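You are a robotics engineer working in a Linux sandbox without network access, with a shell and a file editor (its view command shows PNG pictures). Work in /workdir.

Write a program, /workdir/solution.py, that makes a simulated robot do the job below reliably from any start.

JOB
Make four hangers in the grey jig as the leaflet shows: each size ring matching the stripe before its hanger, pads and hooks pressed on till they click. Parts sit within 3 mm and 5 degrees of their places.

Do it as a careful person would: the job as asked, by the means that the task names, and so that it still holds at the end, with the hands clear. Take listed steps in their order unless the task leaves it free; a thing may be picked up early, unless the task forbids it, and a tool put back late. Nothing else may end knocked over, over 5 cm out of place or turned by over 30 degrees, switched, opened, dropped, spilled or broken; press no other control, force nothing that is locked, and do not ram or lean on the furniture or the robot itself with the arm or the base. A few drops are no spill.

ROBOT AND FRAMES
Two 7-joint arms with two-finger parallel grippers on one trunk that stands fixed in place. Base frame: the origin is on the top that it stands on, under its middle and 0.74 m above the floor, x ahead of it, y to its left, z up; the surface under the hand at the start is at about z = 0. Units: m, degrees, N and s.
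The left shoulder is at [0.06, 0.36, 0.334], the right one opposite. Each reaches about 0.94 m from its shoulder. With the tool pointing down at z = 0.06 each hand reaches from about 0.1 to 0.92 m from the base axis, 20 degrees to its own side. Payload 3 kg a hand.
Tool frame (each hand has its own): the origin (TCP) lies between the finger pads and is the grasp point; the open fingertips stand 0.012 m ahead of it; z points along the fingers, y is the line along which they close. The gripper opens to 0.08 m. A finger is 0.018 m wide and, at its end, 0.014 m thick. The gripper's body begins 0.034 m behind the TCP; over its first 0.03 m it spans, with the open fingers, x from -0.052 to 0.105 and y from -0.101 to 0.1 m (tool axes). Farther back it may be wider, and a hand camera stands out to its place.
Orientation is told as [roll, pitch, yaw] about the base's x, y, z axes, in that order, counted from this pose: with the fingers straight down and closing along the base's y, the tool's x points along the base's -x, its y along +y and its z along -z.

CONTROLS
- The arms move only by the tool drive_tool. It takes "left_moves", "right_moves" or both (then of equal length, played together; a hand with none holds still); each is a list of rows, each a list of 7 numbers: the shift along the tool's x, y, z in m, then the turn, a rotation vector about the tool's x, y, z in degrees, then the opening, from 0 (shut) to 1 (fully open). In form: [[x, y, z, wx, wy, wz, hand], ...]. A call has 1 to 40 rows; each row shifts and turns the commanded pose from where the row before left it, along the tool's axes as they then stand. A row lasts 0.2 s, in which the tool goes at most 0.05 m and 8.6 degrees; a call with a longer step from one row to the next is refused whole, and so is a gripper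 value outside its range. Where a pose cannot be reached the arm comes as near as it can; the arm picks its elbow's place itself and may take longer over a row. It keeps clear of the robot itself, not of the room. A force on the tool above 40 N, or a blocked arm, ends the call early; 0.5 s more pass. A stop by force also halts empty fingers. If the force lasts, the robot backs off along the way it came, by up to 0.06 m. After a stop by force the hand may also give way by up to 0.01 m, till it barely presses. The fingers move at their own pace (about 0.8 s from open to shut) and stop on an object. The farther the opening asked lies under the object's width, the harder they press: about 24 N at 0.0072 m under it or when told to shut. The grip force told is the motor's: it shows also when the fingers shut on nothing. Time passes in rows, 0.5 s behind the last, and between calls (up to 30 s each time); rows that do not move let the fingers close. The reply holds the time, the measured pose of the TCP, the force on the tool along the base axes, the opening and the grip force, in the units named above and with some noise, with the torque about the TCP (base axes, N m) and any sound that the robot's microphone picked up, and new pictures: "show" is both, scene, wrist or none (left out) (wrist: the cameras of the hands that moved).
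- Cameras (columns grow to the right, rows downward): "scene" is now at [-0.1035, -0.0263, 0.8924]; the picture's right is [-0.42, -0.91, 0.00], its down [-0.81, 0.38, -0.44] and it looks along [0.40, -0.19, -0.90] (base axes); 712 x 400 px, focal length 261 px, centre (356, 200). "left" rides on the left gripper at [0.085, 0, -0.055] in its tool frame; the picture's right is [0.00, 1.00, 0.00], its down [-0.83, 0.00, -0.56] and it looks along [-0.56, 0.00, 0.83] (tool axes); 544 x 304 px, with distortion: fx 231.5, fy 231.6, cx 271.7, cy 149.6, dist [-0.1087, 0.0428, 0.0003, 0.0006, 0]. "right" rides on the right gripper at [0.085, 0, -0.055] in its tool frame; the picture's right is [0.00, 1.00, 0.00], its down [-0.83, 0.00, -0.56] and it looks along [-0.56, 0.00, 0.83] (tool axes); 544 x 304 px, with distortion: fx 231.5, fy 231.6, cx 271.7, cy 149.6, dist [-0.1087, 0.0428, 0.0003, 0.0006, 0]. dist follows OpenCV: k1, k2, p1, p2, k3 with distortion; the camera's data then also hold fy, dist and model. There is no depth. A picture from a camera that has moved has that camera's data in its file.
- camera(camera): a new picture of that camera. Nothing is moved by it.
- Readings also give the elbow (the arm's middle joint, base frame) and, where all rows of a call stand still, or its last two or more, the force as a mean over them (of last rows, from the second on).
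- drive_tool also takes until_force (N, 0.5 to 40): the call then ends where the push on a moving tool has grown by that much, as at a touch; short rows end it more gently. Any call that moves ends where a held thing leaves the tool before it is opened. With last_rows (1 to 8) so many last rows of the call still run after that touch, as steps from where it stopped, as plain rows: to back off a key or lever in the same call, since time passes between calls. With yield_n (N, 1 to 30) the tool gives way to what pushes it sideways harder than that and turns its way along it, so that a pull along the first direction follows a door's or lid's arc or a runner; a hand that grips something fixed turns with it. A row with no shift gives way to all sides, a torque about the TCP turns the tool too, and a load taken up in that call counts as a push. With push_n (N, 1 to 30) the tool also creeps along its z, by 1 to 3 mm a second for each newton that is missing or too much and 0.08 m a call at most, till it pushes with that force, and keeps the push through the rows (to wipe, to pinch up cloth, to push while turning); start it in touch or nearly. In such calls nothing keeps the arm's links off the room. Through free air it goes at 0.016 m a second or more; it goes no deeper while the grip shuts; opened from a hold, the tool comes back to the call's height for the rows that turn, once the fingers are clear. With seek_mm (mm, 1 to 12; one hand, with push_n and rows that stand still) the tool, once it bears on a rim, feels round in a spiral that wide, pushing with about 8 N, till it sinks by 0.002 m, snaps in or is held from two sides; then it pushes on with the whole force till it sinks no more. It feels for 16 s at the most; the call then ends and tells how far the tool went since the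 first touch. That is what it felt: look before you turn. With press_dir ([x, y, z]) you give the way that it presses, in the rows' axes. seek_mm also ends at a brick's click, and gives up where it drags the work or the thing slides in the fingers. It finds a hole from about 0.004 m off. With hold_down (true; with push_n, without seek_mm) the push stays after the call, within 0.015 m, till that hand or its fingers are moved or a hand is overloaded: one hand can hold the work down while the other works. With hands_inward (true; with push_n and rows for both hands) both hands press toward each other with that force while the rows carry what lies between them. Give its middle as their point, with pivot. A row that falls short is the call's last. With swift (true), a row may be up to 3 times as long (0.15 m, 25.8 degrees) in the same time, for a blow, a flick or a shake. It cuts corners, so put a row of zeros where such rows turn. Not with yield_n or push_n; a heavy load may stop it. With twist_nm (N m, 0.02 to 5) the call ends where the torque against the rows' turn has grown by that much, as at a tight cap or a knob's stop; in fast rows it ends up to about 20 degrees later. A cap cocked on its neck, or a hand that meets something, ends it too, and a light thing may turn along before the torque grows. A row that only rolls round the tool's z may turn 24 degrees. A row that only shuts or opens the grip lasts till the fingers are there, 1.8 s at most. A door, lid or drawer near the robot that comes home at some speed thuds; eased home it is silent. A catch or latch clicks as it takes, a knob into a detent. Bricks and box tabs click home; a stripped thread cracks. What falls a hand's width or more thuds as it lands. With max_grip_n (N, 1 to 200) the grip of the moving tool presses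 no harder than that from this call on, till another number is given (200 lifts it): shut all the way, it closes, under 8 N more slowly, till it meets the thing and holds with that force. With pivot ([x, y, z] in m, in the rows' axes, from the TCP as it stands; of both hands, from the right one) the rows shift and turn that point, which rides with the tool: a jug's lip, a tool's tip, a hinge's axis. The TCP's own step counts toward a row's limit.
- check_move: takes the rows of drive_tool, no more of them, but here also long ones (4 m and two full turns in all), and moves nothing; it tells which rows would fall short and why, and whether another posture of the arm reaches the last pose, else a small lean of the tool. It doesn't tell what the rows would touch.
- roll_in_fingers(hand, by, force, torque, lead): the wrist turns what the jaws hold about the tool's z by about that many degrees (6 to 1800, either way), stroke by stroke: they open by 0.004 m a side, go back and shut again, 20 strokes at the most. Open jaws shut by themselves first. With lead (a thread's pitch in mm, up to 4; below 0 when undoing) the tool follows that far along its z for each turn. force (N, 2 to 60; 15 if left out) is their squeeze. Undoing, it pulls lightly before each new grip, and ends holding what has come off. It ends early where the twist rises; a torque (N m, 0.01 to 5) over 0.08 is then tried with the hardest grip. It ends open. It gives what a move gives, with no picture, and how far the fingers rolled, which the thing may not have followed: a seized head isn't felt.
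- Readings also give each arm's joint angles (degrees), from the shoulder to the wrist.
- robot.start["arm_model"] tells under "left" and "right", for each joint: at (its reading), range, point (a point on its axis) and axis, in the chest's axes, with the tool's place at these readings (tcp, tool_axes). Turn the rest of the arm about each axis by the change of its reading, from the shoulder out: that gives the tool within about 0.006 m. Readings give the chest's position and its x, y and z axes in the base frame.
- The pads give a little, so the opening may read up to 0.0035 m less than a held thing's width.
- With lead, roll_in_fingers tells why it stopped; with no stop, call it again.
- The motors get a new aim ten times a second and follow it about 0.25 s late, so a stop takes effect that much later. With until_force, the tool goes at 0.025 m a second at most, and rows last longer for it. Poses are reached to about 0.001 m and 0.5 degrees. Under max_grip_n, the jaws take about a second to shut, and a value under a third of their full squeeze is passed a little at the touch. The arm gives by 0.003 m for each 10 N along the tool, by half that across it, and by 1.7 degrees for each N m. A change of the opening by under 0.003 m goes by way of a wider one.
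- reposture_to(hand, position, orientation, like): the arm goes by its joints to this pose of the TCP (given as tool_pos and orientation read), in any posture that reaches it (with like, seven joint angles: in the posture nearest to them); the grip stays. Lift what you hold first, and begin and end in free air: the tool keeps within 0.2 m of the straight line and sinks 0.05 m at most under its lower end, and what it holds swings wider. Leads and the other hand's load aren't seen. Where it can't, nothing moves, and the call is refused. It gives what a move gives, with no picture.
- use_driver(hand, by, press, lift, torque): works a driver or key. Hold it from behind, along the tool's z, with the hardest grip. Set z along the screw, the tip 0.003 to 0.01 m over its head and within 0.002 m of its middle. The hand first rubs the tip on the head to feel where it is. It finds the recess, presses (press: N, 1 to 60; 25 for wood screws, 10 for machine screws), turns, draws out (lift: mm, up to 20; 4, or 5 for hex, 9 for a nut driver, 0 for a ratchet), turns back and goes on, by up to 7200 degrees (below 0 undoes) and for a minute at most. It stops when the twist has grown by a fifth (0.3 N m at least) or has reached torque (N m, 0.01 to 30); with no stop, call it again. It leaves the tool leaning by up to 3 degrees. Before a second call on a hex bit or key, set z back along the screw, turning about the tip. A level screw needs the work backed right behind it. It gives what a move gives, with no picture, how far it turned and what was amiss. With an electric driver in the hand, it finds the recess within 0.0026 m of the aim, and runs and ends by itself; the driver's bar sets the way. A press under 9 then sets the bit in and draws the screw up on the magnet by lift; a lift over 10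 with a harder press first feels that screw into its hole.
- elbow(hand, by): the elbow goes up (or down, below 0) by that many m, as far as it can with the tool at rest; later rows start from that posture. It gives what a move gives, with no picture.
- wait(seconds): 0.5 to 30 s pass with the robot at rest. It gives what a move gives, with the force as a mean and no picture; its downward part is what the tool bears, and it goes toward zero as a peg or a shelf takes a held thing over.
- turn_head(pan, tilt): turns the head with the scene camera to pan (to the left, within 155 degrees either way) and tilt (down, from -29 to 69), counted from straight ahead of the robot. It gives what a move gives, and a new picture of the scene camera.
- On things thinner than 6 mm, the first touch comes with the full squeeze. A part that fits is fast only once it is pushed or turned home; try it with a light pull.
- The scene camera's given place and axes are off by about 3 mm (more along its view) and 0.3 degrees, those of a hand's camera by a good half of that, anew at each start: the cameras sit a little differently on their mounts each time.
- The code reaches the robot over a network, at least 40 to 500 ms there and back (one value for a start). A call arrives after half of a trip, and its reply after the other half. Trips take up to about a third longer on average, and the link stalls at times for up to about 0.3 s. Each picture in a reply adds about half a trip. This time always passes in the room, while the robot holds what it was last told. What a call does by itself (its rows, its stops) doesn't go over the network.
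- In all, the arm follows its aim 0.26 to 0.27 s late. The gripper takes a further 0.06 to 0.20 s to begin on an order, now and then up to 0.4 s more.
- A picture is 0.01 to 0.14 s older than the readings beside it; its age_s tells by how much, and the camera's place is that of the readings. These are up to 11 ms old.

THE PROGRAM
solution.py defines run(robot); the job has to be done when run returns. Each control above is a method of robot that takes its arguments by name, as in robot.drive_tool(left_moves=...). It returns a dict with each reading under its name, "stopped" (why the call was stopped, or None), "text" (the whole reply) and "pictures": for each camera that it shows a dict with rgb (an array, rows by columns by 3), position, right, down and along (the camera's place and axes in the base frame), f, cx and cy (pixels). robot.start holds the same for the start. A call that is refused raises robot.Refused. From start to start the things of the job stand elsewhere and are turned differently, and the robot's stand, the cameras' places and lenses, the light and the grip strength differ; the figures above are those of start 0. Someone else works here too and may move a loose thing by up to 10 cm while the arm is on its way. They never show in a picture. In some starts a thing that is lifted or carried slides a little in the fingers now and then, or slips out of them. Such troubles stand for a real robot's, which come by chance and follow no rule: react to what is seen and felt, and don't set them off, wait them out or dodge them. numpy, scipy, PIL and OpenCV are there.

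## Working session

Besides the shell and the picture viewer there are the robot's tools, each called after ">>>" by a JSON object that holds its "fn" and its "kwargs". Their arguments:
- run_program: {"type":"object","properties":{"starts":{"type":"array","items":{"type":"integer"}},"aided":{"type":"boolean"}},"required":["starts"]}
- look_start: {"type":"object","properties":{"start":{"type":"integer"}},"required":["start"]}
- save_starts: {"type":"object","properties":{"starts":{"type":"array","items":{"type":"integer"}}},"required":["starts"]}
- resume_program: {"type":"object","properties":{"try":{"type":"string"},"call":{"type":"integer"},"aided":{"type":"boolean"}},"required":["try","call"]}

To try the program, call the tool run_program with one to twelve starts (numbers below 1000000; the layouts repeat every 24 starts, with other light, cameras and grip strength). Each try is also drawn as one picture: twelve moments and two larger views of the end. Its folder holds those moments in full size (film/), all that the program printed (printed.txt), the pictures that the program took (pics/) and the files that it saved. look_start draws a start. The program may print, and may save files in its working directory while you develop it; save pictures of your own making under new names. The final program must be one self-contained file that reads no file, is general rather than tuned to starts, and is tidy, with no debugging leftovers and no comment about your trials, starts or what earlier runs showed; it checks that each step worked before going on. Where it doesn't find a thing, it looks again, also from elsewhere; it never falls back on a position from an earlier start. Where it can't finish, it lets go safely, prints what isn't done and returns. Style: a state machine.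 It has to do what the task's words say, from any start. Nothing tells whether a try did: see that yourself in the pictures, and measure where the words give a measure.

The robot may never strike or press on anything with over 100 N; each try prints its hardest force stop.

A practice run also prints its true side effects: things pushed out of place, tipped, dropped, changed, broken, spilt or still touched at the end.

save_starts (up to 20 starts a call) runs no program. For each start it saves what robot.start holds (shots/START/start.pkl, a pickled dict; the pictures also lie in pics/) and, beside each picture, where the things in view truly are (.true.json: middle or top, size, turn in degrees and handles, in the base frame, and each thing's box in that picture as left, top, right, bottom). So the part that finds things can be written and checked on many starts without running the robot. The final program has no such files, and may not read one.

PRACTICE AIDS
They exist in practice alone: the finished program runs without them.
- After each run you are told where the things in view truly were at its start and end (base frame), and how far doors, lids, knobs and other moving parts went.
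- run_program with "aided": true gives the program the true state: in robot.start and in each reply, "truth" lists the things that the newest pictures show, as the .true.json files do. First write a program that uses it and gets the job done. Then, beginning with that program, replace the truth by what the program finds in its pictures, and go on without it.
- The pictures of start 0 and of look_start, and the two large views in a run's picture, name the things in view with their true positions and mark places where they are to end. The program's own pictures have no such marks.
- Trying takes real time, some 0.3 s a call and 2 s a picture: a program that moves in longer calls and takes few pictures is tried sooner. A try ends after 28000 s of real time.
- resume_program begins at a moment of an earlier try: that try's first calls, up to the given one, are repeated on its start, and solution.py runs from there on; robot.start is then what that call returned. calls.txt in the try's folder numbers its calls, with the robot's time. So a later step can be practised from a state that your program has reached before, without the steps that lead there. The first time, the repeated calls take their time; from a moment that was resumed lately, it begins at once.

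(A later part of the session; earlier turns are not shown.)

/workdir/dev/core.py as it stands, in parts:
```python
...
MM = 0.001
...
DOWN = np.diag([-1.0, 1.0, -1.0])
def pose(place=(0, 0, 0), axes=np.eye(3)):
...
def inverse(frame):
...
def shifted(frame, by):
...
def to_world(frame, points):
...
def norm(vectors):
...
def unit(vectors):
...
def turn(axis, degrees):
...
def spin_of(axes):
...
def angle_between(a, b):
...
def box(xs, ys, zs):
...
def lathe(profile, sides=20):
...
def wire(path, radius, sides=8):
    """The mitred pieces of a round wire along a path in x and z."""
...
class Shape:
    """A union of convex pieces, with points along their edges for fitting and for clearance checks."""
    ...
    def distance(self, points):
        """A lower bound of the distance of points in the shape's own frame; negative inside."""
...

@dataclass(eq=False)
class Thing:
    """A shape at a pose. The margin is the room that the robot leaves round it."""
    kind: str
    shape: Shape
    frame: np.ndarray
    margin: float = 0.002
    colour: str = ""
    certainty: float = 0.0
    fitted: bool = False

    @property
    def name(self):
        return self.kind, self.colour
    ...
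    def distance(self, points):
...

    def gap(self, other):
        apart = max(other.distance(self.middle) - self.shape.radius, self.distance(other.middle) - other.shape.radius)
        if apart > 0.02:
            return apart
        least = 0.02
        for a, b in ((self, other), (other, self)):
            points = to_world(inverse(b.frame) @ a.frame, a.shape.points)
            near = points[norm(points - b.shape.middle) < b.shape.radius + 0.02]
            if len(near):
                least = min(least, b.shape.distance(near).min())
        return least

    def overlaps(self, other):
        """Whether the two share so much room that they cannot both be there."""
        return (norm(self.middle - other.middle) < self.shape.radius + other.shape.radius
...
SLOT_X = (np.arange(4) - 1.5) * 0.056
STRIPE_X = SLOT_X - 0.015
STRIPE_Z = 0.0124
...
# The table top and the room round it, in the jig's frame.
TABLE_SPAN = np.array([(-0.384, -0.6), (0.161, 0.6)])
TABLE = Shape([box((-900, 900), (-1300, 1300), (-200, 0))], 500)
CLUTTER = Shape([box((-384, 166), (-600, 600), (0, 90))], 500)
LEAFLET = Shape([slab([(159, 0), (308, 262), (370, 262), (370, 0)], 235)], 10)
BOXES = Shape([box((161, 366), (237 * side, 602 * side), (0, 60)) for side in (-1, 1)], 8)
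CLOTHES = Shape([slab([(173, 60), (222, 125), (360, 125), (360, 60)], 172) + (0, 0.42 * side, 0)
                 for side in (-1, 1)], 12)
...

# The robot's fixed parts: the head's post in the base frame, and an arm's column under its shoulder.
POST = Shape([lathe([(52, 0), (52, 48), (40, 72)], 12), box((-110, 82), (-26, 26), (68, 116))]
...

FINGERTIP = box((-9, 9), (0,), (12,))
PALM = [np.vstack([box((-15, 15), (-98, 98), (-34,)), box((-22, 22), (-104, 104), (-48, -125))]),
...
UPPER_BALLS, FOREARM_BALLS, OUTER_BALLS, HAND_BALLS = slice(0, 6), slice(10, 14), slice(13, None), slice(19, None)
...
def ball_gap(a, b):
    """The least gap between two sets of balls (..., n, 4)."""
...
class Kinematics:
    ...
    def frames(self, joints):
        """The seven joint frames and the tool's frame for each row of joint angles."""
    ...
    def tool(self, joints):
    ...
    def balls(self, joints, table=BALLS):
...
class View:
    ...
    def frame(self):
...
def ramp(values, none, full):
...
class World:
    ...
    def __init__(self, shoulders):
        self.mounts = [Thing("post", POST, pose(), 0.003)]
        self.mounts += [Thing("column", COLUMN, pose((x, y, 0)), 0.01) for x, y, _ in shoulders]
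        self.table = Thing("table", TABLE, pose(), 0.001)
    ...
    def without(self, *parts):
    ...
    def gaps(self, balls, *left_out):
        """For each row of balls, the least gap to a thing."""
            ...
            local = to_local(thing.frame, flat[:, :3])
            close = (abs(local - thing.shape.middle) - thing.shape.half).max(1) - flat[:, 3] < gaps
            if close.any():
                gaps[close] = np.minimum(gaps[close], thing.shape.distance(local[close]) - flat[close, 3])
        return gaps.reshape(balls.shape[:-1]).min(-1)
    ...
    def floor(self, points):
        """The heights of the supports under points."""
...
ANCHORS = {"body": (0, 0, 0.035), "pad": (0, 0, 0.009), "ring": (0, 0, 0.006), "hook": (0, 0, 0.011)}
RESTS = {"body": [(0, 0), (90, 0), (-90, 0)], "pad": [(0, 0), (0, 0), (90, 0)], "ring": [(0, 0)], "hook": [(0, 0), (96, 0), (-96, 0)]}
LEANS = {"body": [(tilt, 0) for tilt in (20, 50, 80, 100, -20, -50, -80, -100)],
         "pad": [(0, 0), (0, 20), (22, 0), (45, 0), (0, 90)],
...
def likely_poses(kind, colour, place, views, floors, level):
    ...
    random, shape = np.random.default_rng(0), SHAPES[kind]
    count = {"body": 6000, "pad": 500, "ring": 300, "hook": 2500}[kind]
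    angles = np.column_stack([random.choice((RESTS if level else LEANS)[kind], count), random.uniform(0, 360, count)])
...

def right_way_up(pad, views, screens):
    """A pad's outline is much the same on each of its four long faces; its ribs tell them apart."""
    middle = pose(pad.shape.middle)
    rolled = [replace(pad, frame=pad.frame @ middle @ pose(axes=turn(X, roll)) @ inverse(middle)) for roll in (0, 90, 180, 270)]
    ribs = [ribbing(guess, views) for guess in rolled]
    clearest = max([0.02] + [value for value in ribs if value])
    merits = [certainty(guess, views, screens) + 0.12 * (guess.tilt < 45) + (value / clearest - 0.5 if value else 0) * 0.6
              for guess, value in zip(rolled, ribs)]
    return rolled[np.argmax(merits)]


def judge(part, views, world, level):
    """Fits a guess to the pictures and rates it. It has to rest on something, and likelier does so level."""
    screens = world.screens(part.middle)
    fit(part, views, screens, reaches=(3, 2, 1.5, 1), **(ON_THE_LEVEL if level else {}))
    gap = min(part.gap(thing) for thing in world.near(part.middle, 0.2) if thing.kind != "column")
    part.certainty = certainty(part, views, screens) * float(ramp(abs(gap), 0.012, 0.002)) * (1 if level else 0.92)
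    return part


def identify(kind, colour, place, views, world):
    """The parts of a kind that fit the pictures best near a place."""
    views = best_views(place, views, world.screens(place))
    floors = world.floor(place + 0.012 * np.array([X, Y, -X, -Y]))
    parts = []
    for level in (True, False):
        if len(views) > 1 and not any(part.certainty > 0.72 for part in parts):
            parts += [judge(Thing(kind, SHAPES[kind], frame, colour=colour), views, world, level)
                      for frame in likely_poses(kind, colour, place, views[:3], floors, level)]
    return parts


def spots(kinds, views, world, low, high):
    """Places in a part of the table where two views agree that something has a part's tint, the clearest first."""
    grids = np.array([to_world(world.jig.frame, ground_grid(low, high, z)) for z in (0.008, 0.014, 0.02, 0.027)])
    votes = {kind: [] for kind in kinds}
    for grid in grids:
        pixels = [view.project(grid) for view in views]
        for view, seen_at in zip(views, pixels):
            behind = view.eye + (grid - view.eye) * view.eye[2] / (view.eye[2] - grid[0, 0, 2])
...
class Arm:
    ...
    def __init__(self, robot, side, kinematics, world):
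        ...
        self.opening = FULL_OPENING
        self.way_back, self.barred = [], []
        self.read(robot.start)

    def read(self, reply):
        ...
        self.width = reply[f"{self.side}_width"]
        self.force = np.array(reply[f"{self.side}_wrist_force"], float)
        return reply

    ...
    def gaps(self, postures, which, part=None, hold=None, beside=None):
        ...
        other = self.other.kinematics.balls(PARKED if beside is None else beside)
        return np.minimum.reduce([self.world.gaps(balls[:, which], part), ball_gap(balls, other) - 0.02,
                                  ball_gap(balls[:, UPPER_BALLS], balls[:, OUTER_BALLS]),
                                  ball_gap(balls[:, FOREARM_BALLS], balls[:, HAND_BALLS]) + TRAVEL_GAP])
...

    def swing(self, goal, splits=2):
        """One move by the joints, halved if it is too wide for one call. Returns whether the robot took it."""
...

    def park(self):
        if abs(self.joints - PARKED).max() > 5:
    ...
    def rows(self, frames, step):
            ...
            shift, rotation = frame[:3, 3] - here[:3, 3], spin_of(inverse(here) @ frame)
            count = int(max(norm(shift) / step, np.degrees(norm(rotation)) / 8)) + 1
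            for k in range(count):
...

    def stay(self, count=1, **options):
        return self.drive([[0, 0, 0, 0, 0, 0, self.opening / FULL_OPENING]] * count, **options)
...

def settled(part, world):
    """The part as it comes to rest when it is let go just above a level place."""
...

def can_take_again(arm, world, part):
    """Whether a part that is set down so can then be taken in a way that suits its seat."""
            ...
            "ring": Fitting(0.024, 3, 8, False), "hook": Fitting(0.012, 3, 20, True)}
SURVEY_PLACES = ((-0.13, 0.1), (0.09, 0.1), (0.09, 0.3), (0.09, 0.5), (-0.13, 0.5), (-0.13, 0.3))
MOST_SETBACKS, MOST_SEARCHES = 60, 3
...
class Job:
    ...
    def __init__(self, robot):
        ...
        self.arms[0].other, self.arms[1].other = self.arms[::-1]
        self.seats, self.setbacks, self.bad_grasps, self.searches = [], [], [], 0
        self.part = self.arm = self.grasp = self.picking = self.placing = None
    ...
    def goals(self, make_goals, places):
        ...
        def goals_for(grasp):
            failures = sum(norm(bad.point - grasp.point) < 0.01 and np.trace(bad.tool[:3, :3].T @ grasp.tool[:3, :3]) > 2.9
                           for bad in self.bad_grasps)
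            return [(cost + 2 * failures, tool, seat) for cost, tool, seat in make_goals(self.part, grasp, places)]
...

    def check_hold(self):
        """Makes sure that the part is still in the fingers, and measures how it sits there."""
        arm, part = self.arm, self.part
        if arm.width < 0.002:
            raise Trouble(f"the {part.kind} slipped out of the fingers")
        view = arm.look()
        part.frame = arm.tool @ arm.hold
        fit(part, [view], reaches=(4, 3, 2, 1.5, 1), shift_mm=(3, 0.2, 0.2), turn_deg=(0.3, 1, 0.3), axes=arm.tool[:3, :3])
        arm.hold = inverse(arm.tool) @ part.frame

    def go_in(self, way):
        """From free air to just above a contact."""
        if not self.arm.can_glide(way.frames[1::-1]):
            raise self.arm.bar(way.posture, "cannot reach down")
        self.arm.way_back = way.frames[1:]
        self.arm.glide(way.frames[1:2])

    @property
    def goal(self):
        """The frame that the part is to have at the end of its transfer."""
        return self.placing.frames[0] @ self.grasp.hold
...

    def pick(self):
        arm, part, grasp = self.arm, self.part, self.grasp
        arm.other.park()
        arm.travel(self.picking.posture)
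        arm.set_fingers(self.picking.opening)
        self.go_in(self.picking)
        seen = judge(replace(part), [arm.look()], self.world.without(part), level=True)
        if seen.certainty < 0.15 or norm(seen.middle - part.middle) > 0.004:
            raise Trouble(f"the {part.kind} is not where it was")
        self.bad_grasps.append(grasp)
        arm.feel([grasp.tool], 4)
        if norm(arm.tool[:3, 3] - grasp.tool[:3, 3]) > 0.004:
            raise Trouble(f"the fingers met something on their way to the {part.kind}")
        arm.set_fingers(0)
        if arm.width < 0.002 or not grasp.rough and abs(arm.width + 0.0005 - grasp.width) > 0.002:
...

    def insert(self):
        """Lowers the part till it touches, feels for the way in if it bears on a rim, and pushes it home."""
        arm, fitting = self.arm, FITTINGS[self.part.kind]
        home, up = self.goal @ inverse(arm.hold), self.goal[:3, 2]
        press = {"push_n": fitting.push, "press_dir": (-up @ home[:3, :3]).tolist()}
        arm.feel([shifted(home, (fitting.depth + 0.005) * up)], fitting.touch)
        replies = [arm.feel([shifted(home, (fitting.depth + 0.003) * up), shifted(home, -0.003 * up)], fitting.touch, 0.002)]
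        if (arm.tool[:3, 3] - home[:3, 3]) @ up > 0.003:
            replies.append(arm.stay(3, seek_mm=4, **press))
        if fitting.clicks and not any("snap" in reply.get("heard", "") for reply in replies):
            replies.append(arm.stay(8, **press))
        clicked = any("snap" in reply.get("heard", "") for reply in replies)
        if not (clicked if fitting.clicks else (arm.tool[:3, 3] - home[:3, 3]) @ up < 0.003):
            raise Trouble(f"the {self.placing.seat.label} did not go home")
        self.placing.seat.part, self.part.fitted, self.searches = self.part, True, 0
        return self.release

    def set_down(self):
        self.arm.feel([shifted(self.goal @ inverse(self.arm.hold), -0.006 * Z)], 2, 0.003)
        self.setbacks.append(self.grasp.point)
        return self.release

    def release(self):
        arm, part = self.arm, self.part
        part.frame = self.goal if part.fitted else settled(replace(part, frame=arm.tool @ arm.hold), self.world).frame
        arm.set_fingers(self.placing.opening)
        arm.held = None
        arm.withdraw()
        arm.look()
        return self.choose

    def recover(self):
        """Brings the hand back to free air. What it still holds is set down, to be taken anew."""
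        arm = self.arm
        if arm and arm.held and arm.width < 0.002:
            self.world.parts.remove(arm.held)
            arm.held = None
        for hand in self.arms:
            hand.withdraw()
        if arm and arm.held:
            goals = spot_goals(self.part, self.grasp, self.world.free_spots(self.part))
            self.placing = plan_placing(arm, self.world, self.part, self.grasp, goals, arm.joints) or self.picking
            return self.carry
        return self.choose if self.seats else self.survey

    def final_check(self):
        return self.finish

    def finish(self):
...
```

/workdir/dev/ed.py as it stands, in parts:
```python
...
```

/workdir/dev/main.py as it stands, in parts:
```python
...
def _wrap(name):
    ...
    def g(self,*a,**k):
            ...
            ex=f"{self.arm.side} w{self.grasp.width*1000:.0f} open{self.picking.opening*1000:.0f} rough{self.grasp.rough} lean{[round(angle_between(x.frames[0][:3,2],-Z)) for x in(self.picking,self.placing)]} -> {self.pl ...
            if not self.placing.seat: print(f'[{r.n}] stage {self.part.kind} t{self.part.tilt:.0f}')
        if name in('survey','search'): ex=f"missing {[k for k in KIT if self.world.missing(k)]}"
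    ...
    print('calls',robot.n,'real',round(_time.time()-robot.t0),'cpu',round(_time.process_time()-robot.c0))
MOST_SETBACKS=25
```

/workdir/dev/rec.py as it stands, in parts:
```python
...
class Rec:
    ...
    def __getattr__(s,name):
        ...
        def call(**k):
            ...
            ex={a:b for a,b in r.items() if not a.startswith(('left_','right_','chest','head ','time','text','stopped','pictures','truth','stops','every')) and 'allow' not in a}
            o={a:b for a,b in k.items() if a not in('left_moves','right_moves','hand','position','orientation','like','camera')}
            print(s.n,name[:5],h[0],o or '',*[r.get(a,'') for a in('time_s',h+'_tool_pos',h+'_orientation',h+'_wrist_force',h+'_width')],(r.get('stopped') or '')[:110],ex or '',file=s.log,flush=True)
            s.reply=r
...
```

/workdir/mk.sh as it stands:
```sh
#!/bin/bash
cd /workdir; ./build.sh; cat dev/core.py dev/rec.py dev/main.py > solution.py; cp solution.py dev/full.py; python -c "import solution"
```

```bash
cd /workdir/dev && python - <<'E'
from ed import *
sub('c','STRIPE_X = SLOT_X - 0.015','STRIPE_X = SLOT_X - 0.016')
sub('c','[(-0.384, -0.6), (0.161, 0.6)]','[(-0.385, -0.6), (0.16, 0.6)]')
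sub('c','box((-384, 166)','box((-385, 165)')
sub('c','[(159, 0), (308, 262)','[(158, 0), (307, 262)')
sub('c','box((161, 366)','box((160, 365)')
sub('c','[(173, 60), (222, 125)','[(172, 60), (221, 125)')
block('c',"# The robot's fixed parts","FINGERTIP",'''# The robot's fixed parts: the head's post, and an arm's column with the room that the robot leaves round it.
POST = Shape([lathe([(52, 0), (52, 48), (40, 72)], 12), box((-110, 82), (-26, 26), (68, 116))]
             + wire([(-20, 100), (-150, 950)], 32), 8)
COLUMN = Shape([np.vstack([lathe([(74, 0), (74, 25), (60, 140)], 12), box((-155, -30), (-90, 90), (0, 25))]),
                lathe([(58, 140), (58, 333)], 12)], 10)
SELF_ROOM = 0.024

''')
sub('c',"and an arm's column with the room that the robot leaves round it.","and an arm's column. Round its arms it insists on extra room.")
sub('f','Thing("column", COLUMN, pose((x, y, 0)), 0.01)','Thing("column", COLUMN, pose((x, y, 0)), SELF_ROOM + 0.014)')
sub('f','''            close = (abs(local - thing.shape.middle) - thing.shape.half).max(1) - flat[:, 3] < gaps
            if close.any():
                gaps[close] = np.minimum(gaps[close], thing.shape.distance(local[close]) - flat[close, 3])''','''            radii = flat[:, 3] + SELF_ROOM * (thing.kind == "column")
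            close = (abs(local - thing.shape.middle) - thing.shape.half).max(1) - radii < gaps
            if close.any():
                gaps[close] = np.minimum(gaps[close], thing.shape.distance(local[close]) - radii[close])''')
block('b','    def gap(self, other):','    def overlaps','''    def gap(self, other):
        """The room between two things; exact only where it is small."""
        least = max(0.02, other.margin + 0.01)
        apart = max(other.distance(self.middle) - self.shape.radius, self.distance(other.middle) - other.shape.radius)
        if apart > least:
            return apart
        for a, b in ((self, other), (other, self)):
            points = to_world(inverse(b.frame) @ a.frame, a.shape.points)
            near = points[norm(points - b.shape.middle) < b.shape.radius + max(least, 0)]
            if len(near):
                least = min(least, b.shape.distance(near).min())
        return least

''')
sub('m','''ball_gap(balls, other) - 0.02,
                                  ball_gap(balls[:, UPPER_BALLS], balls[:, OUTER_BALLS]),''','''ball_gap(balls, other) - 2 * SELF_ROOM,
                                  ball_gap(balls[:, UPPER_BALLS], balls[:, OUTER_BALLS]) - SELF_ROOM,''')
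block('m','    def swing(','    def park(','''    def swing(self, goal, splits=3):
        """A move by the joints, halved where the robot would not take it whole. Returns whether it got there."""
        tools = self.kinematics.frames(np.linspace(self.joints, goal, 20))[:, 7]
        places, ups = tools[:, :3, 3], tools[:, 2, :3]
        wide = (norm(places - np.linspace(places[0], places[-1], 20)).max() > 0.17
                or places[:, 2].min() < places[[0, -1], 2].min() - 0.04
                or self.held and norm(ups - np.linspace(ups[0], ups[-1], 20)).max() > 0.15)
        if not (wide and splits):
            angles = Rotation.from_matrix(tools[-1, :3, :3] @ DOWN).as_euler("xyz", degrees=True)
            with suppress(self.robot.Refused):
                reply = self.read(self.robot.reposture_to(hand=self.side, position=places[-1].tolist(),
                                                          orientation=angles.tolist(), like=goal.tolist()))
                if reply["stopped"]:
                    raise Trouble(reply["stopped"])
                return True
        return splits > 0 and self.swing((self.joints + goal) / 2, splits - 1) and self.swing(goal, splits - 1)

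''')
sub('m','''        self.force = np.array(reply[f"{self.side}_wrist_force"], float)
''','''        self.clicks += "snap" in reply.get("heard", "")
''')
sub('m','''        self.way_back, self.barred = [], []
''','''        self.way_back, self.barred, self.clicks = [], [], 0
''')
# perception
old=block('n','def settled(','def can_take_again','')
block('i','def right_way_up','def identify','''def right_way_up(pad, views, screens):
    """A pad's outline is much the same on each of its four long faces; its channel and its ribs tell them apart."""
    def merit(guess):
        ribs = ribbing(guess, views)
        return (certainty(guess, views, screens) + 0.04 * (guess.tilt < 45)
                + (0 if ribs is None else np.interp(ribs, (0.003, 0.014, 0.03), (-0.04, 0.1, 0.2))))

    middle = pose(pad.shape.middle)
    return max((replace(pad, frame=pad.frame @ middle @ pose(axes=turn(X, roll)) @ inverse(middle))
                for roll in (0, 90, 180, 270)), key=merit)


def settled(part, world):
    """The part as it comes to rest when it is let go just above a level place."""
    up = max((part.frame[:3, :3] @ turn(X, tilt)[2] for tilt in REST_TILTS[part.kind]), key=lambda up: up[2])
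    tipping = pose(part.middle, turn(unit(np.cross(up, Z)), angle_between(up, Z))) @ pose(-part.middle)
    part = replace(part, frame=tipping @ part.frame)
    return replace(part, frame=shifted(part.frame, (world.floor(part.middle[None])[0] - part.bottom) * Z))


def judge(part, views, world, level):
    """Fits a guess to the pictures and rates it. It has to rest on something, and likelier does so level."""
    screens = world.screens(part.middle)
    fit(part, views, screens, reaches=(3, 2, 1.5, 1), **(ON_THE_LEVEL if level else {}))
    if not level:
        rest = settled(part, world)
        points, moved = (to_world(thing.frame, part.shape.points) for thing in (rest, part))
        feet = points[points[:, 2] < rest.bottom + 2 * MM]
        if (norm(points - moved).max() < 0.0045 and norm(spin_of(inverse(rest.frame) @ part.frame)) < 0.14
                and np.mean(abs(world.floor(feet) - rest.bottom) < MM) > 0.9):
            return judge(rest, views, world, level=True)
    gap = min(part.gap(thing) for thing in world.near(part.middle, 0.2) if thing.kind != "column")
    part.certainty = certainty(part, views, screens) * float(ramp(abs(gap), 0.012, 0.002)) * (1 if level else 0.92)
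    if not level:
        part.frame = shifted(part.frame, np.clip(-min(map(part.gap, world.supports)), 0, 0.003) * Z)
    return part


''')
sub('i','''RESTS = {"body": [(0, 0), (90, 0), (-90, 0)], "pad": [(0, 0), (0, 0), (90, 0)], "ring": [(0, 0)], "hook": [(0, 0), (96, 0), (-96, 0)]}
''','''REST_TILTS = {"body": (0, 90, -90), "pad": (0, 0, 0, 90, -90, 180), "ring": (0, 180), "hook": (0, 96, -96)}
RESTS = {kind: [(tilt, 0) for tilt in tilts] for kind, tilts in REST_TILTS.items()}
''')
sub('i','"pad": 500,','"pad": 700,')
# job
block('z','    def check_hold','    @property\n    def goal','''    def check_hold(self):
        """Makes sure that the part is still in the fingers, and takes note if it has slid there."""
        arm, part = self.arm, self.part
        if arm.width < 0.002:
            raise Trouble(f"the {part.kind} slipped out of the fingers")
        view = arm.look()
        part.frame = arm.tool @ arm.hold
        seen = replace(part)
        fit(seen, [view], reaches=(5, 3, 2, 1.5, 1), shift_mm=(3, 0.2, 3), turn_deg=(0.3, 3, 0.3), axes=arm.tool[:3, :3])
        if norm(seen.middle - part.middle) > 0.002 and edge_support(seen, [view]) > edge_support(part, [view]) + 0.1:
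            arm.hold = inverse(arm.tool) @ seen.frame

    def go_in(self, way):
        """From free air to just above a contact."""
        if not self.arm.can_glide(way.frames[1::-1]):
            raise self.arm.bar(way.posture, "cannot reach down")
        self.arm.way_back = way.frames[1:]
        self.arm.ease_to(way.frames[1])

''')
sub('m','''    def stay(self''','''    def ease_to(self, frame):
        """A slow straight move on which nothing is meant to be touched."""
        self.feel([frame], 4)
        if norm(self.tool[:3, 3] - frame[:3, 3]) > 0.005:
            raise Trouble(f"the {self.side} hand met something")

    def stay(self''')
sub('m','''            count = int(max(norm(shift) / step, np.degrees(norm(rotation)) / 8)) + 1''','''            count = min(int(max(norm(shift) / step, np.degrees(norm(rotation)) / 8)) + 1, 40 // len(frames))''')
block('z','    def pick(self)','        arm.set_fingers(0)','''    def pick(self):
        arm, part, grasp = self.arm, self.part, self.grasp
        self.tried_grasps.append(grasp)
        arm.other.park()
        arm.travel(self.picking.posture)
        arm.set_fingers(self.picking.opening)
        self.go_in(self.picking)
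        seen = judge(replace(part), [arm.look()], self.world.without(part), level=True)
        if seen.certainty < 0.15 or norm(seen.middle - part.middle) > 0.004:
            raise Trouble(f"the {part.kind} is not where it was")
        arm.ease_to(grasp.tool)
''')
sub('z','for bad in self.bad_grasps','for bad in self.tried_grasps')
sub('z','self.bad_grasps, self.searches','self.tried_grasps, self.searches')
block('z','    def insert(self)','    def release','''    def insert(self):
        """Lowers the part till it touches, feels for the way in if it bears on a rim, and pushes it home."""
        arm, fitting, up = self.arm, FITTINGS[self.part.kind], self.goal[:3, 2]
        clicks = arm.clicks
        for aside in (0, 0.0025, -0.0025):
            home = self.goal @ inverse(arm.hold)
            start = shifted(home, (fitting.depth + 0.004) * up + aside * np.cross(home[:3, 1], up))
            down = (-up @ home[:3, :3]).tolist()
            arm.feel([start], 6)
            arm.feel([start, shifted(start, -(fitting.depth + 0.006) * up)], fitting.touch, 0.002)
            if (arm.tool - home)[:3, 3] @ up > 0.0025:
                arm.stay(3, seek_mm=4, push_n=10, press_dir=down)
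            for force in fitting.presses:
                if arm.clicks == clicks and (arm.tool - home)[:3, 3] @ up < 0.006:
                    arm.stay(8, push_n=force, press_dir=down)
            if arm.clicks > clicks if fitting.presses else (arm.tool - home)[:3, 3] @ up < 0.003:
                self.placing.seat.part, self.part.fitted, self.searches = self.part, True, 0
                return self.release
            arm.glide([shifted(start, 0.01 * up)], 0.005)
            self.check_hold()
        raise Trouble(f"the {self.placing.seat.label} did not go home")

    def set_down(self):
        down = self.goal @ inverse(self.arm.hold)
        self.arm.feel([shifted(down, 0.006 * Z)], 3)
        self.arm.feel([shifted(down, -0.004 * Z)], 2, 0.0008)
        self.setbacks.append(self.grasp.point)
        return self.release

''')
block('z','@dataclass\nclass Fitting','SURVEY_PLACES','''@dataclass
class Fitting:
    """How a kind of part goes into its seat: how deep, the force of a touch, and the pushes to try till it clicks."""
    depth: float
    touch: float
    presses: tuple = ()


FITTINGS = {"body": Fitting(0.011, 5), "pad": Fitting(0.015, 4, (15, 24)),
            "ring": Fitting(0.024, 3), "hook": Fitting(0.012, 3, (15, 24))}
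''')
block('z','    def recover','    def final_check','''    def recover(self):
        """Brings the hand back to free air. What it still holds is set down, to be taken anew."""
        arm, part = self.arm, self.part
        if arm and arm.held and arm.width < 0.002:
            part.frame = settled(replace(part, frame=arm.tool @ arm.hold), self.world).frame
            arm.held = None
        for hand in self.arms:
            hand.withdraw()
        if arm and arm.held:
            goals = spot_goals(part, self.grasp, self.world.free_spots(part))
            self.placing = plan_placing(arm, self.world, part, self.grasp, goals, arm.joints) or self.picking
            return self.carry
        if part in self.world.parts and not part.fitted and self.setbacks_at(part) < 2:
            return self.inspect
        return self.choose if self.seats else self.survey

''')
sub('dev/rec.py',"(r.get('stopped') or '')[:110],ex or '',","(r.get('stopped') or '')[:110],ex or '',np.round(r[h+'_joint angles']).astype(int).tolist() if name=='reposture_to' else '',")
sub('dev/rec.py',"'like','camera')}","'like','camera','press_dir')}")
sub('dev/main.py',"MOST_SETBACKS=25","""MOST_SETBACKS=25
_print=print
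def print(*a,**k):
    if a and isinstance(a[0],str) and a[0].startswith('Setback in '): return _print(a[0][11:].replace('the ','')[:60],end=' ')
    if a and isinstance(a[0],str) and a[0].startswith('Not done'): return _print(a[0].replace(' of hanger ',''))
    _print(*a,**k)""")
sub('dev/main.py',"t{self.part.tilt:.0f}')","t{self.part.tilt:.0f}',end=' ')")
E
cd ..; ./mk.sh; cd dev; export OMP_NUM_THREADS=1 OPENBLAS_NUM_THREADS=1; time python t17.py
```

```text
8: NONE pad[ 0.36 -0.58]t0 3s | pad[ 0.47 -0.53]t0 r w33+8R 12/12 stage0 2s | hook[ 0.37 -0.55]t76 r w16+8 45/32  1s
0: NONE pad[ 0.18 -0.31]t0 2s | pad[ 0.43 -0.55]t0 r w40+8 24/24 stage0 2s | NONE pad[ 0.16 -0.44]t0 1s | pad[ 0.18 -0.25]t0 r w40+8 12/12 stage0 2s | ring[0.21 0.27]t27 r w22+8 15/38  1s | hook[ 0.48 -0.47]t0 r w36+8R 0/0 stage0 2s
1: body[0.3  0.45]t0 l w12+8 35/35  1s | pad[ 0.45 -0.04]t90 r w40+8 0/36 stage54 1s | pad[ 0.38 -0.09]t54 r w40+8 35/19 stage0 2s | pad[ 0.13 -0.21]t0 l w40+8 12/12 stage0 1s | ring[0.21 0.43]t26 l w22+8 12/38  1s | ring[0.11 0.51]t0 l w22+8 35/35  1s
15: pad[ 0.45 -0.23]t33 r w40+8 1/33 stage0 1s | pad[ 0.46 -0.31]t21 r w48+8R 0/0 stage21 1s | pad[0.17 0.04]t0 r w40+8 0/0 stage0 1s | hook[ 0.18 -0.2 ]t96 l w16+8 24/33 stage87 0s | hook[ 0.34 -0.21]t96 r w16+8 52/36 stage8 1s
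16: pad[ 0.3  -0.53]t90 r w40+8 35/36 stage19 1s | pad[ 0.16 -0.11]t0 l w40+8 0/0 stage0 2s | pad[ 0.4  -0.28]t3 r w40+8 3/0 stage0 2s | NONE ring[0.19 0.35]t0 1s | hook[ 0.14 -0.54]t96 r w16+8 52/36 stage8 1s | hook[ 0.18 -0.44]t96 r w16+8 35/50 stage81 0s | hook[ 0.3  -0.57]t96 r w16+8 52/36 stage8 1s | hook[ 0.19 -0.34]t0 l w34+8R 35/35 stage0 3s
19: pad[ 0.39 -0.55]t0 r w40+8 12/12 stage0 2s | NONE pad[ 0.18 -0.37]t0 1s | pad[ 0.17 -0.47]t0 r w40+8 44/44 stage0 3s | pad[ 0.1  -0.54]t0 r w40+8 24/24 stage0 1s | pad[ 0.18 -0.17]t3 l w44+8R 24/22 stage0 4s | left arm has no free path left [-60. -40.   0. 150.   0.  70. -45.] [-60. -40.   0. 150.   0.  70. -45.] [-20.  18.  77. 158. 135. -25. -81.] | hook[ 0.44 -0.6 ]t87 r w16+8 45/36 stage7 1s | hook[ 0.16 -0.25]t0 l w39+8R 24/24 stage0 4s
21: body[0.3  0.44]t0 l w12+8 35/35  1s | pad[ 0.46 -0.05]t22 r w47+8R 0/0 stage22 1s | pad[ 0.41 -0.15]t0 r w40+8 12/12 stage0 2s | NONE pad[ 0.19 -0.34]t0 1s | ring[0.48 0.52]t35 l w22+8 24/36 stage23 15s | NONE ring[0.17 0.38]t0 1s | hook[ 0.27 -0.36]t0 r w5+8 52/52  4s
22: pad[ 0.2  -0.23]t90 l w40+8 44/33 stage13 1s | NONE pad[ 0.06 -0.24]t0 1s | pad[ 0.46 -0.2 ]t0 r w38+8R 12/12 stage0 1s | NONE ring[0.49 0.4 ]t91 1s | hook[ 0.18 -0.33]t96 l w16+8 24/33 stage87 1s | hook[ 0.34 -0.23]t96 r w16+8 52/36 stage8 2s | NONE hook[ 0.17 -0.3 ]t0 3s | hook[ 0.48 -0.29]t0 r w38+8R 12/12 stage0 3s
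3: pad[ 0.26 -0.48]t0 r w35+8R 12/12 stage0 6s | pad[ 0.17 -0.49]t4 r w21+8 35/36  1s | pad[ 0.45 -0.44]t16 r w44+8R 0/0 stage16 1s | pad[ 0.14 -0.21]t3 l w40+5 12/9 stage0 1s | hook[ 0.28 -0.64]t96 r w16+8 52/36 stage8 1s | hook[ 0.48 -0.58]t0 r w16+19 24/24 stage0 2s
4: NONE pad[ 0.2  -0.44]t90 2s | pad[ 0.45 -0.57]t31 r w40+8 0/31 stage0 1s | pad[ 0.18 -0.24]t0 r w45+8R 12/12 stage0 2s
5: pad[ 0.2  -0.26]t23 r w47+8R 12/33 stage9 2s | NONE pad[ 0.18 -0.44]t0 2s | ring[0.49 0.35]t91 l w22+8R 24/50 stage17 1s | NONE ring[0.18 0.39]t0 1s | NONE hook[ 0.18 -0.4 ]t96 1s
6: pad[ 0.21 -0.25]t22 r w40+8 12/34 stage0 2s | NONE pad[ 0.17 -0.34]t0 1s | pad[ 0.06 -0.5 ]t0 r w43+8R 44/44 stage0 1s | ring[0.23 0.4 ]t0 l w22+8 44/44  1s | NONE ring[0.16 0.39]t0 1s | hook[ 0.47 -0.4 ]t53 r w16+8 8/53  1s | hook[ 0.19 -0.4 ]t0 r w16+8 44/44 stage0 2s
9: pad[0.16 0.03]t0 r w41+8R 0/0 stage0 3s | pad[ 0.42 -0.14]t0 r w40+8 12/12 stage0 3s | pad[ 0.47 -0.22]t0 r w44+2R 35/35 stage0 1s | ring[0.21 0.23]t36 l w22+8 10/35  2s | ring[0.21 0.31]t32 l w22+8 13/44  1s | hook[ 0.48 -0.35]t0 r w36+8R 12/12 stage0 3s
real	3m24.524s
user	6m38.412s
sys	0m0.947s
```

```bash
cd /workdir && wc -l src/*.py && cat src/a_head.py src/b_geom.py src/c_shapes.py
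```

```text
   18 src/a_head.py
  204 src/b_geom.py
  102 src/c_shapes.py
  115 src/d_kin.py
   98 src/e_view.py
   89 src/f_world.py
   96 src/g_fit.py
  102 src/h_station.py
  263 src/i_parts.py
  239 src/m_arm.py
  260 src/n_plan.py
  299 src/z_job.py
 1885 total
"""Makes four child's hangers in the jig: bodies, then shoulder pads, size rings and hooks.

Parts are found by fitting their shapes to the hand cameras' pictures. Grasps, postures and paths are planned
against a model of the station. A state machine (class Job, at the end) carries out and checks each step.
"""
import copy
import heapq
import itertools
from contextlib import suppress
from dataclasses import dataclass, field, replace
from functools import cached_property, lru_cache

import cv2
import numpy as np
from scipy.optimize import least_squares
from scipy.spatial import ConvexHull
from scipy.spatial.transform import Rotation

# ---------------------------------------------------------------------------------------------------- geometry

MM = 0.001
X, Y, Z = np.eye(3)
DOWN = np.diag([-1.0, 1.0, -1.0])


def pose(place=(0, 0, 0), axes=np.eye(3)):
    matrix = np.eye(4)
    matrix[:3, :3] = axes
    matrix[:3, 3] = place
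    return matrix


def inverse(frame):
    return pose(-frame[:3, :3].T @ frame[:3, 3], frame[:3, :3].T)


def shifted(frame, by):
    return pose(frame[:3, 3] + by, frame[:3, :3])


def to_world(frame, points):
    return np.asarray(points) @ frame[:3, :3].T + frame[:3, 3]


def to_local(frame, points):
    return (np.asarray(points) - frame[:3, 3]) @ frame[:3, :3]


def norm(vectors):
    return np.sqrt(np.square(vectors).sum(-1))


def unit(vectors):
    return vectors / (norm(vectors)[..., None] + 1e-12)


def spin(vector):
    """The rotation matrix of a rotation vector in radians."""
    return cv2.Rodrigues(np.asarray(vector, float))[0]


def turn(axis, degrees):
    return spin(axis * np.radians(degrees))


def spin_of(axes):
    return Rotation.from_matrix(axes[:3, :3]).as_rotvec()


def angle_between(a, b):
    return float(np.degrees(np.arccos(np.clip(unit(a) @ unit(b), -1, 1))))


def heading(vector):
    return np.degrees(np.arctan2(vector[1], vector[0]))


def tool_axes(yaw, pitch=0.0, roll=0.0):
    """A tool that points down, pitched about its closing line; a positive pitch raises its camera."""
    return turn(Z, yaw) @ turn(X, roll) @ turn(Y, pitch) @ DOWN


def box(xs, ys, zs):
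    return np.array(list(itertools.product(xs, ys, zs))) * MM


def slab(outline, half_width):
    """An outline in x and z, drawn out along y."""
    return np.array([(x, y, z) for x, z in outline for y in (-half_width, half_width)]) * MM


def lathe(profile, sides=20):
    angles = np.linspace(0, 2 * np.pi, sides, endpoint=False)
    return np.array([(r * np.cos(a), r * np.sin(a), z) for r, z in profile for a in angles]) * MM


def wire(path, radius, sides=8):
    """The mitred pieces of a round wire along a path in x and z."""
    points = np.array([(x, 0, z) for x, z in path], float)
    along = unit(np.diff(points, axis=0))
    across = np.cross(Y, unit(np.vstack([along[:1], along[:-1] + along[1:], along[-1:]])))
    circle = lathe([(radius, 0)], sides)
    joints = [point * MM + circle[:, :2] @ (side, Y) for point, side in zip(points, across)]
    return [np.vstack(ends) for ends in zip(joints, joints[1:])]


class Shape:
    """A union of convex pieces, with points along their edges for fitting and for clearance checks."""

    def __init__(self, pieces, spacing):
        self.pieces = pieces
        hulls = [ConvexHull(piece) for piece in pieces]
        planes = [np.unique(hull.equations.round(7), axis=0) for hull in hulls]
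        self.planes = np.vstack(planes)
        self.first_plane = np.cumsum([0] + [len(p) for p in planes[:-1]])
        samples = np.array([sample for hull in hulls for sample in self._edge_samples(hull, spacing * MM)])
        self.edge, stretch, self.face_a, self.face_b = self._without_seams(samples).transpose(1, 0, 2)
        self.tangent, self.length = unit(stretch), norm(stretch)
        self.corners = np.vstack(pieces)
        points = np.vstack([self.corners, samples[:, 0]])
        points = points[self.distance(points) > -0.5 * MM]
        self.points = points[np.unique(np.round(points / (0.5 * spacing * MM)), axis=0, return_index=True)[1]]
        self.middle = (self.corners.min(0) + self.corners.max(0)) / 2
        self.half = self.corners.max(0) - self.middle
        self.radius = norm(self.corners - self.middle).max()

    @staticmethod
    def _edge_samples(hull, spacing):
        normals = hull.equations[:, :3]
        for i, neighbours in enumerate(hull.neighbors):
            for corner, j in enumerate(neighbours):
                if j > i and normals[i] @ normals[j] < 0.9999:
                    start, end = hull.points[np.delete(hull.simplices[i], corner)]
                    count = max(1, round(norm(end - start) / spacing))
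                    for part in (np.arange(count) + 0.5) / count:
                        yield start + part * (end - start), (end - start) / count, normals[i], normals[j]

    def _without_seams(self, samples):
        """Keeps edges between two open faces. Where two pieces meet at an angle, their open faces make one edge."""
        place, _, face_a, face_b = samples.transpose(1, 0, 2)
        open_a, open_b = (self.distance(place - 0.5 * MM * unit(np.cross(np.cross(face, other), face)) + 0.1 * MM * face) > 0
                          for face, other in ((face_a, face_b), (face_b, face_a)))
        halves = samples[open_a != open_b]
        halves[:, 2] = np.where(open_a[:, None], face_a, face_b)[open_a != open_b]
        i, j = np.nonzero(np.triu(norm(halves[:, None, 0] - halves[:, 0]) < 1e-6, 1))
        joined = np.concatenate([halves[i, :3], halves[j, 2:3]], axis=1)
        return np.vstack([samples[open_a & open_b], joined[norm(joined[:, 2] - joined[:, 3]) > 0.01]])

    def distance(self, points):
        """A lower bound of the distance of points in the shape's own frame; negative inside."""
        heights = points @ self.planes[:, :3].T + self.planes[:, 3]
        return np.maximum.reduceat(heights, self.first_plane, axis=-1).min(-1)

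    def entry(self, eye, points):
        """How far along each line from the eye to a point it enters the shape (1 is at the point), and by which plane."""
        height = self.planes[:, :3] @ eye + self.planes[:, 3]
        slope = (points - eye) @ self.planes[:, :3].T + 1e-12
        crossing = -height / slope
        entering = np.where(slope < 0, crossing, -np.inf)
        enter = np.maximum.reduceat(entering, self.first_plane, axis=1)
        leave = np.minimum.reduceat(np.where(slope > 0, crossing, np.inf), self.first_plane, axis=1)
        first = np.where((enter < leave) & (leave > 0), enter, np.inf).min(1)
        return first, (entering == first[:, None]).argmax(1)


@dataclass(eq=False)
class Thing:
    """A shape at a pose. The margin is the room that the robot leaves round it."""
    kind: str
    shape: Shape
    frame: np.ndarray
    margin: float = 0.002
    colour: str = ""
    certainty: float = 0.0
    fitted: bool = False

    @property
    def name(self):
        return self.kind, self.colour

    @property
    def middle(self):
        return to_world(self.frame, self.shape.middle)

    @property
    def top(self):
        return np.r_[self.middle[:2], to_world(self.frame, self.shape.corners)[:, 2].max()]

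    @property
    def bottom(self):
        return to_world(self.frame, self.shape.corners)[:, 2].min()

    @property
    def tilt(self):
        return angle_between(self.frame[:3, 2], Z)

    def distance(self, points):
        return self.shape.distance(to_local(self.frame, points))

    def hides(self, eye, points):
        return self.shape.entry(to_local(self.frame, eye), to_local(self.frame, points))[0] < 1

    def gap(self, other):
        """The room between two things; exact only where it is small."""
        least = max(0.02, other.margin + 0.01)
        apart = max(other.distance(self.middle) - self.shape.radius, self.distance(other.middle) - other.shape.radius)
        if apart > least:
            return apart
        for a, b in ((self, other), (other, self)):
            points = to_world(inverse(b.frame) @ a.frame, a.shape.points)
            near = points[norm(points - b.shape.middle) < b.shape.radius + max(least, 0)]
            if len(near):
                least = min(least, b.shape.distance(near).min())
        return least

    def overlaps(self, other):
        """Whether the two share so much room that they cannot both be there."""
        return (norm(self.middle - other.middle) < self.shape.radius + other.shape.radius
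                and max(np.mean(b.distance(to_world(a.frame, a.shape.points[::3])) < MM)
                        for a, b in ((self, other), (other, self))) > 0.2)


# ------------------------------------------------------------------------- the kit, the station and the hand (mm)

def mirrored(outlines):
    return [[(side * x, z) for x, z in outline] for outline in outlines for side in (-1, 1)]


BODY_OUTLINES = [[(0, 34), (30, 30), (30, 56), (14, 62), (0, 62)],
                 [(30, 30), (60, 15), (60, 42.4), (40, 52.2), (30, 56)],
                 [(60, 15), (78.5, 8), (78.5, 33), (60, 42.4)],
                 [(78.5, 8), (100, 0), (121.5, 0), (121.5, 28), (78.5, 28)],
                 [(121.5, 0), (128, 0), (130, 4), (130, 20), (126, 30), (122, 32), (121.5, 28)]]
HOOK_WIRE = [(0, 21), (0, 27.2), (14.2, 40.8), (16.9, 48.5), (15.8, 56.1), (11.3, 62.8), (4.8, 66.5), (-2.7, 67),
             (-9.5, 64.3), (-14.7, 58.8), (-17, 51.4), (-16, 44.3)]
PAD_TOP = np.vstack([box((-20, 20), (-10.3, 10.3), (10,)), box((-20, 20), (-10, 10), (17,))])
RIB_PITCH = 6
RING_RIM = lathe([(11, 0), (11, 12), (4.6, 0), (4.6, 12)], 24).reshape(4, 24, 3)

SHAPES = {
    "body": Shape([slab(outline, 6) for outline in mirrored(BODY_OUTLINES)]
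                  + [lathe([(4, 61), (4, 85), (3.4, 86)], 12)], 4),
    "pad": Shape([PAD_TOP] + [box((-20, 20), (7.3 * side, 10.3 * side), (0, 10)) for side in (-1, 1)], 2.5),
    "ring": Shape([RING_RIM[:, np.arange(k, k + 3) % 24].reshape(-1, 3) for k in range(0, 24, 2)], 2.5),
    "hook": Shape([lathe([(7.8, 0), (7.8, 17), (4, 22)], 16)] + wire(HOOK_WIRE, 2.7), 2.5),
}
PART_BALLS = {
    "body": np.array([(x, 0, 50 - 0.33 * abs(x), 24) for x in range(-120, 121, 24)] + [(0, 0, 74, 14)]) * MM,
    "pad": np.array([(-10, 0, 9, 17), (10, 0, 9, 17)]) * MM,
    "ring": np.array([(0, 0, 6, 13)]) * MM,
    "hook": np.array([(0, 0, 12, 15), (0, 0, 50, 22)]) * MM,
}

# Places on a body. A hook in its place lies in the body's plane, its tip to the left as on the leaflet.
PAD_SEATS = [pose((x, 0, 0.018)) for x in (-0.1, 0.1)]
RING_SEAT = pose((0, 0, 0.062))
HOOK_SEAT = pose((0, 0, 0.074))
ACROSS = turn(Z, -90)

# The jig's frame lies on the table under its middle; x runs from each stripe to its slot.
SLOT_X = (np.arange(4) - 1.5) * 0.056
STRIPE_X = SLOT_X - 0.016
STRIPE_Z = 0.0124
STRIPES = Shape([box((-7, 7), (-50, 50), (-0.1, 0)) + (x, 0, STRIPE_Z) for x in STRIPE_X], 5)
JIG_SLOTS = [pose((x, 0, 0.012), ACROSS) for x in SLOT_X]
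JIG_BLOCKS = [(-104, -90.5), (-77.5, -34.5), (-21.5, 21.5), (34.5, 77.5), (90.5, 104)]
JIG = Shape([box((-108, 108), (-140, 140), (0, 12))]
            + [box(xs, (95 * side, 131 * side), (12, 22)) for xs in JIG_BLOCKS for side in (-1, 1)]
            + [box((-104, 104), (131 * side, 139 * side), (12, 22)) for side in (-1, 1)], 8)

BOARD_TOP = 0.008
RACK_SLOTS = [pose((x, 0, BOARD_TOP), ACROSS) for x in (-0.043, 0.001, 0.045, 0.089)]
RACK = Shape([box((-125, 125), (-140, 140), (0, 8))]
             + [box((-63, 109), (95 * side, 138 * side), (8, 16)) for side in (-1, 1)], 8)
BOARD = Shape([box((-110, 110), (-140, 140), (0, 8))]
              + [lathe([(3.8, 8), (3.8, 20)], 8) + (0.068, y, 0) for y in (-0.102, -0.034, 0.034, 0.102)], 8)

# The table top and the room round it, in the jig's frame.
TABLE_SPAN = np.array([(-0.385, -0.6), (0.16, 0.6)])
TABLE = Shape([box((-900, 900), (-1300, 1300), (-200, 0))], 500)
CLUTTER = Shape([box((-385, 165), (-600, 600), (0, 90))], 500)
LEAFLET = Shape([slab([(158, 0), (307, 262), (370, 262), (370, 0)], 235)], 10)
BOXES = Shape([box((160, 365), (237 * side, 602 * side), (0, 60)) for side in (-1, 1)], 8)
CLOTHES = Shape([slab([(172, 60), (221, 125), (360, 125), (360, 60)], 172) + (0, 0.42 * side, 0)
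                 for side in (-1, 1)], 12)
WALLS = Shape([box((360, 600), (-1300, 1300), (0, 1500)), box((-900, 600), (-1300, -1150), (0, 1500))], 500)
SHELF = Shape([slab([(115, 715), (370, 585), (370, 1300), (115, 1300)], 1300)], 500)
RAIL = Shape([box((30, 125), (615, 1300), (0, 850))], 500)

# The robot's fixed parts: the head's post, and an arm's column. Round its arms it insists on extra room.
POST = Shape([lathe([(52, 0), (52, 48), (40, 72)], 12), box((-110, 82), (-26, 26), (68, 116))]
             + wire([(-20, 100), (-150, 950)], 32), 8)
COLUMN = Shape([np.vstack([lathe([(74, 0), (74, 25), (60, 140)], 12), box((-155, -30), (-90, 90), (0, 25))]),
                lathe([(58, 140), (58, 333)], 12)], 10)
SELF_ROOM = 0.024

FINGERTIP = box((-9, 9), (0,), (12,))
PALM = [np.vstack([box((-15, 15), (-98, 98), (-34,)), box((-22, 22), (-104, 104), (-48, -125))]),
        box((-31, 31), (-50, 50), (-105, -50)),
        box((-53, -31), (-20, 20), (-84, -48)),
        slab([(75, -64), (95, -51), (109, -71), (89, -85)], 14),
        slab([(30, -100), (30, -89), (82, -70), (85, -80)], 8),
        lathe([(46, -180), (46, -105)], 10)]


@lru_cache(maxsize=None)
def hand_shape(opening_mm, with_palm=True):
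    half = opening_mm / 2
    fingers = []
    for side in (-1, 1):
        fingers.append(box((-9, 9), (side * half, side * (half + 14)), (-6, 12)))
        fingers.append(np.vstack([box((-9, 9), (side * (half + 8), side * (half + 14)), (-6,)),
                                  box((-11, 11), (side * (half + 8), side * (half + 27)), (-22, -34))]))
    return Shape(fingers + (PALM if with_palm else []), 6)


def hand_at(frame, opening, with_palm=True):
    return Thing("hand", hand_shape(round(opening / MM), with_palm), frame)


# The hand camera's place and axes (right, down, along) in the tool's frame.
CAMERA_MOUNT = pose((0.0851, 0, -0.0556), np.column_stack([Y, turn(Y, -34.2) @ -X, turn(Y, -34.2) @ Z]))
```

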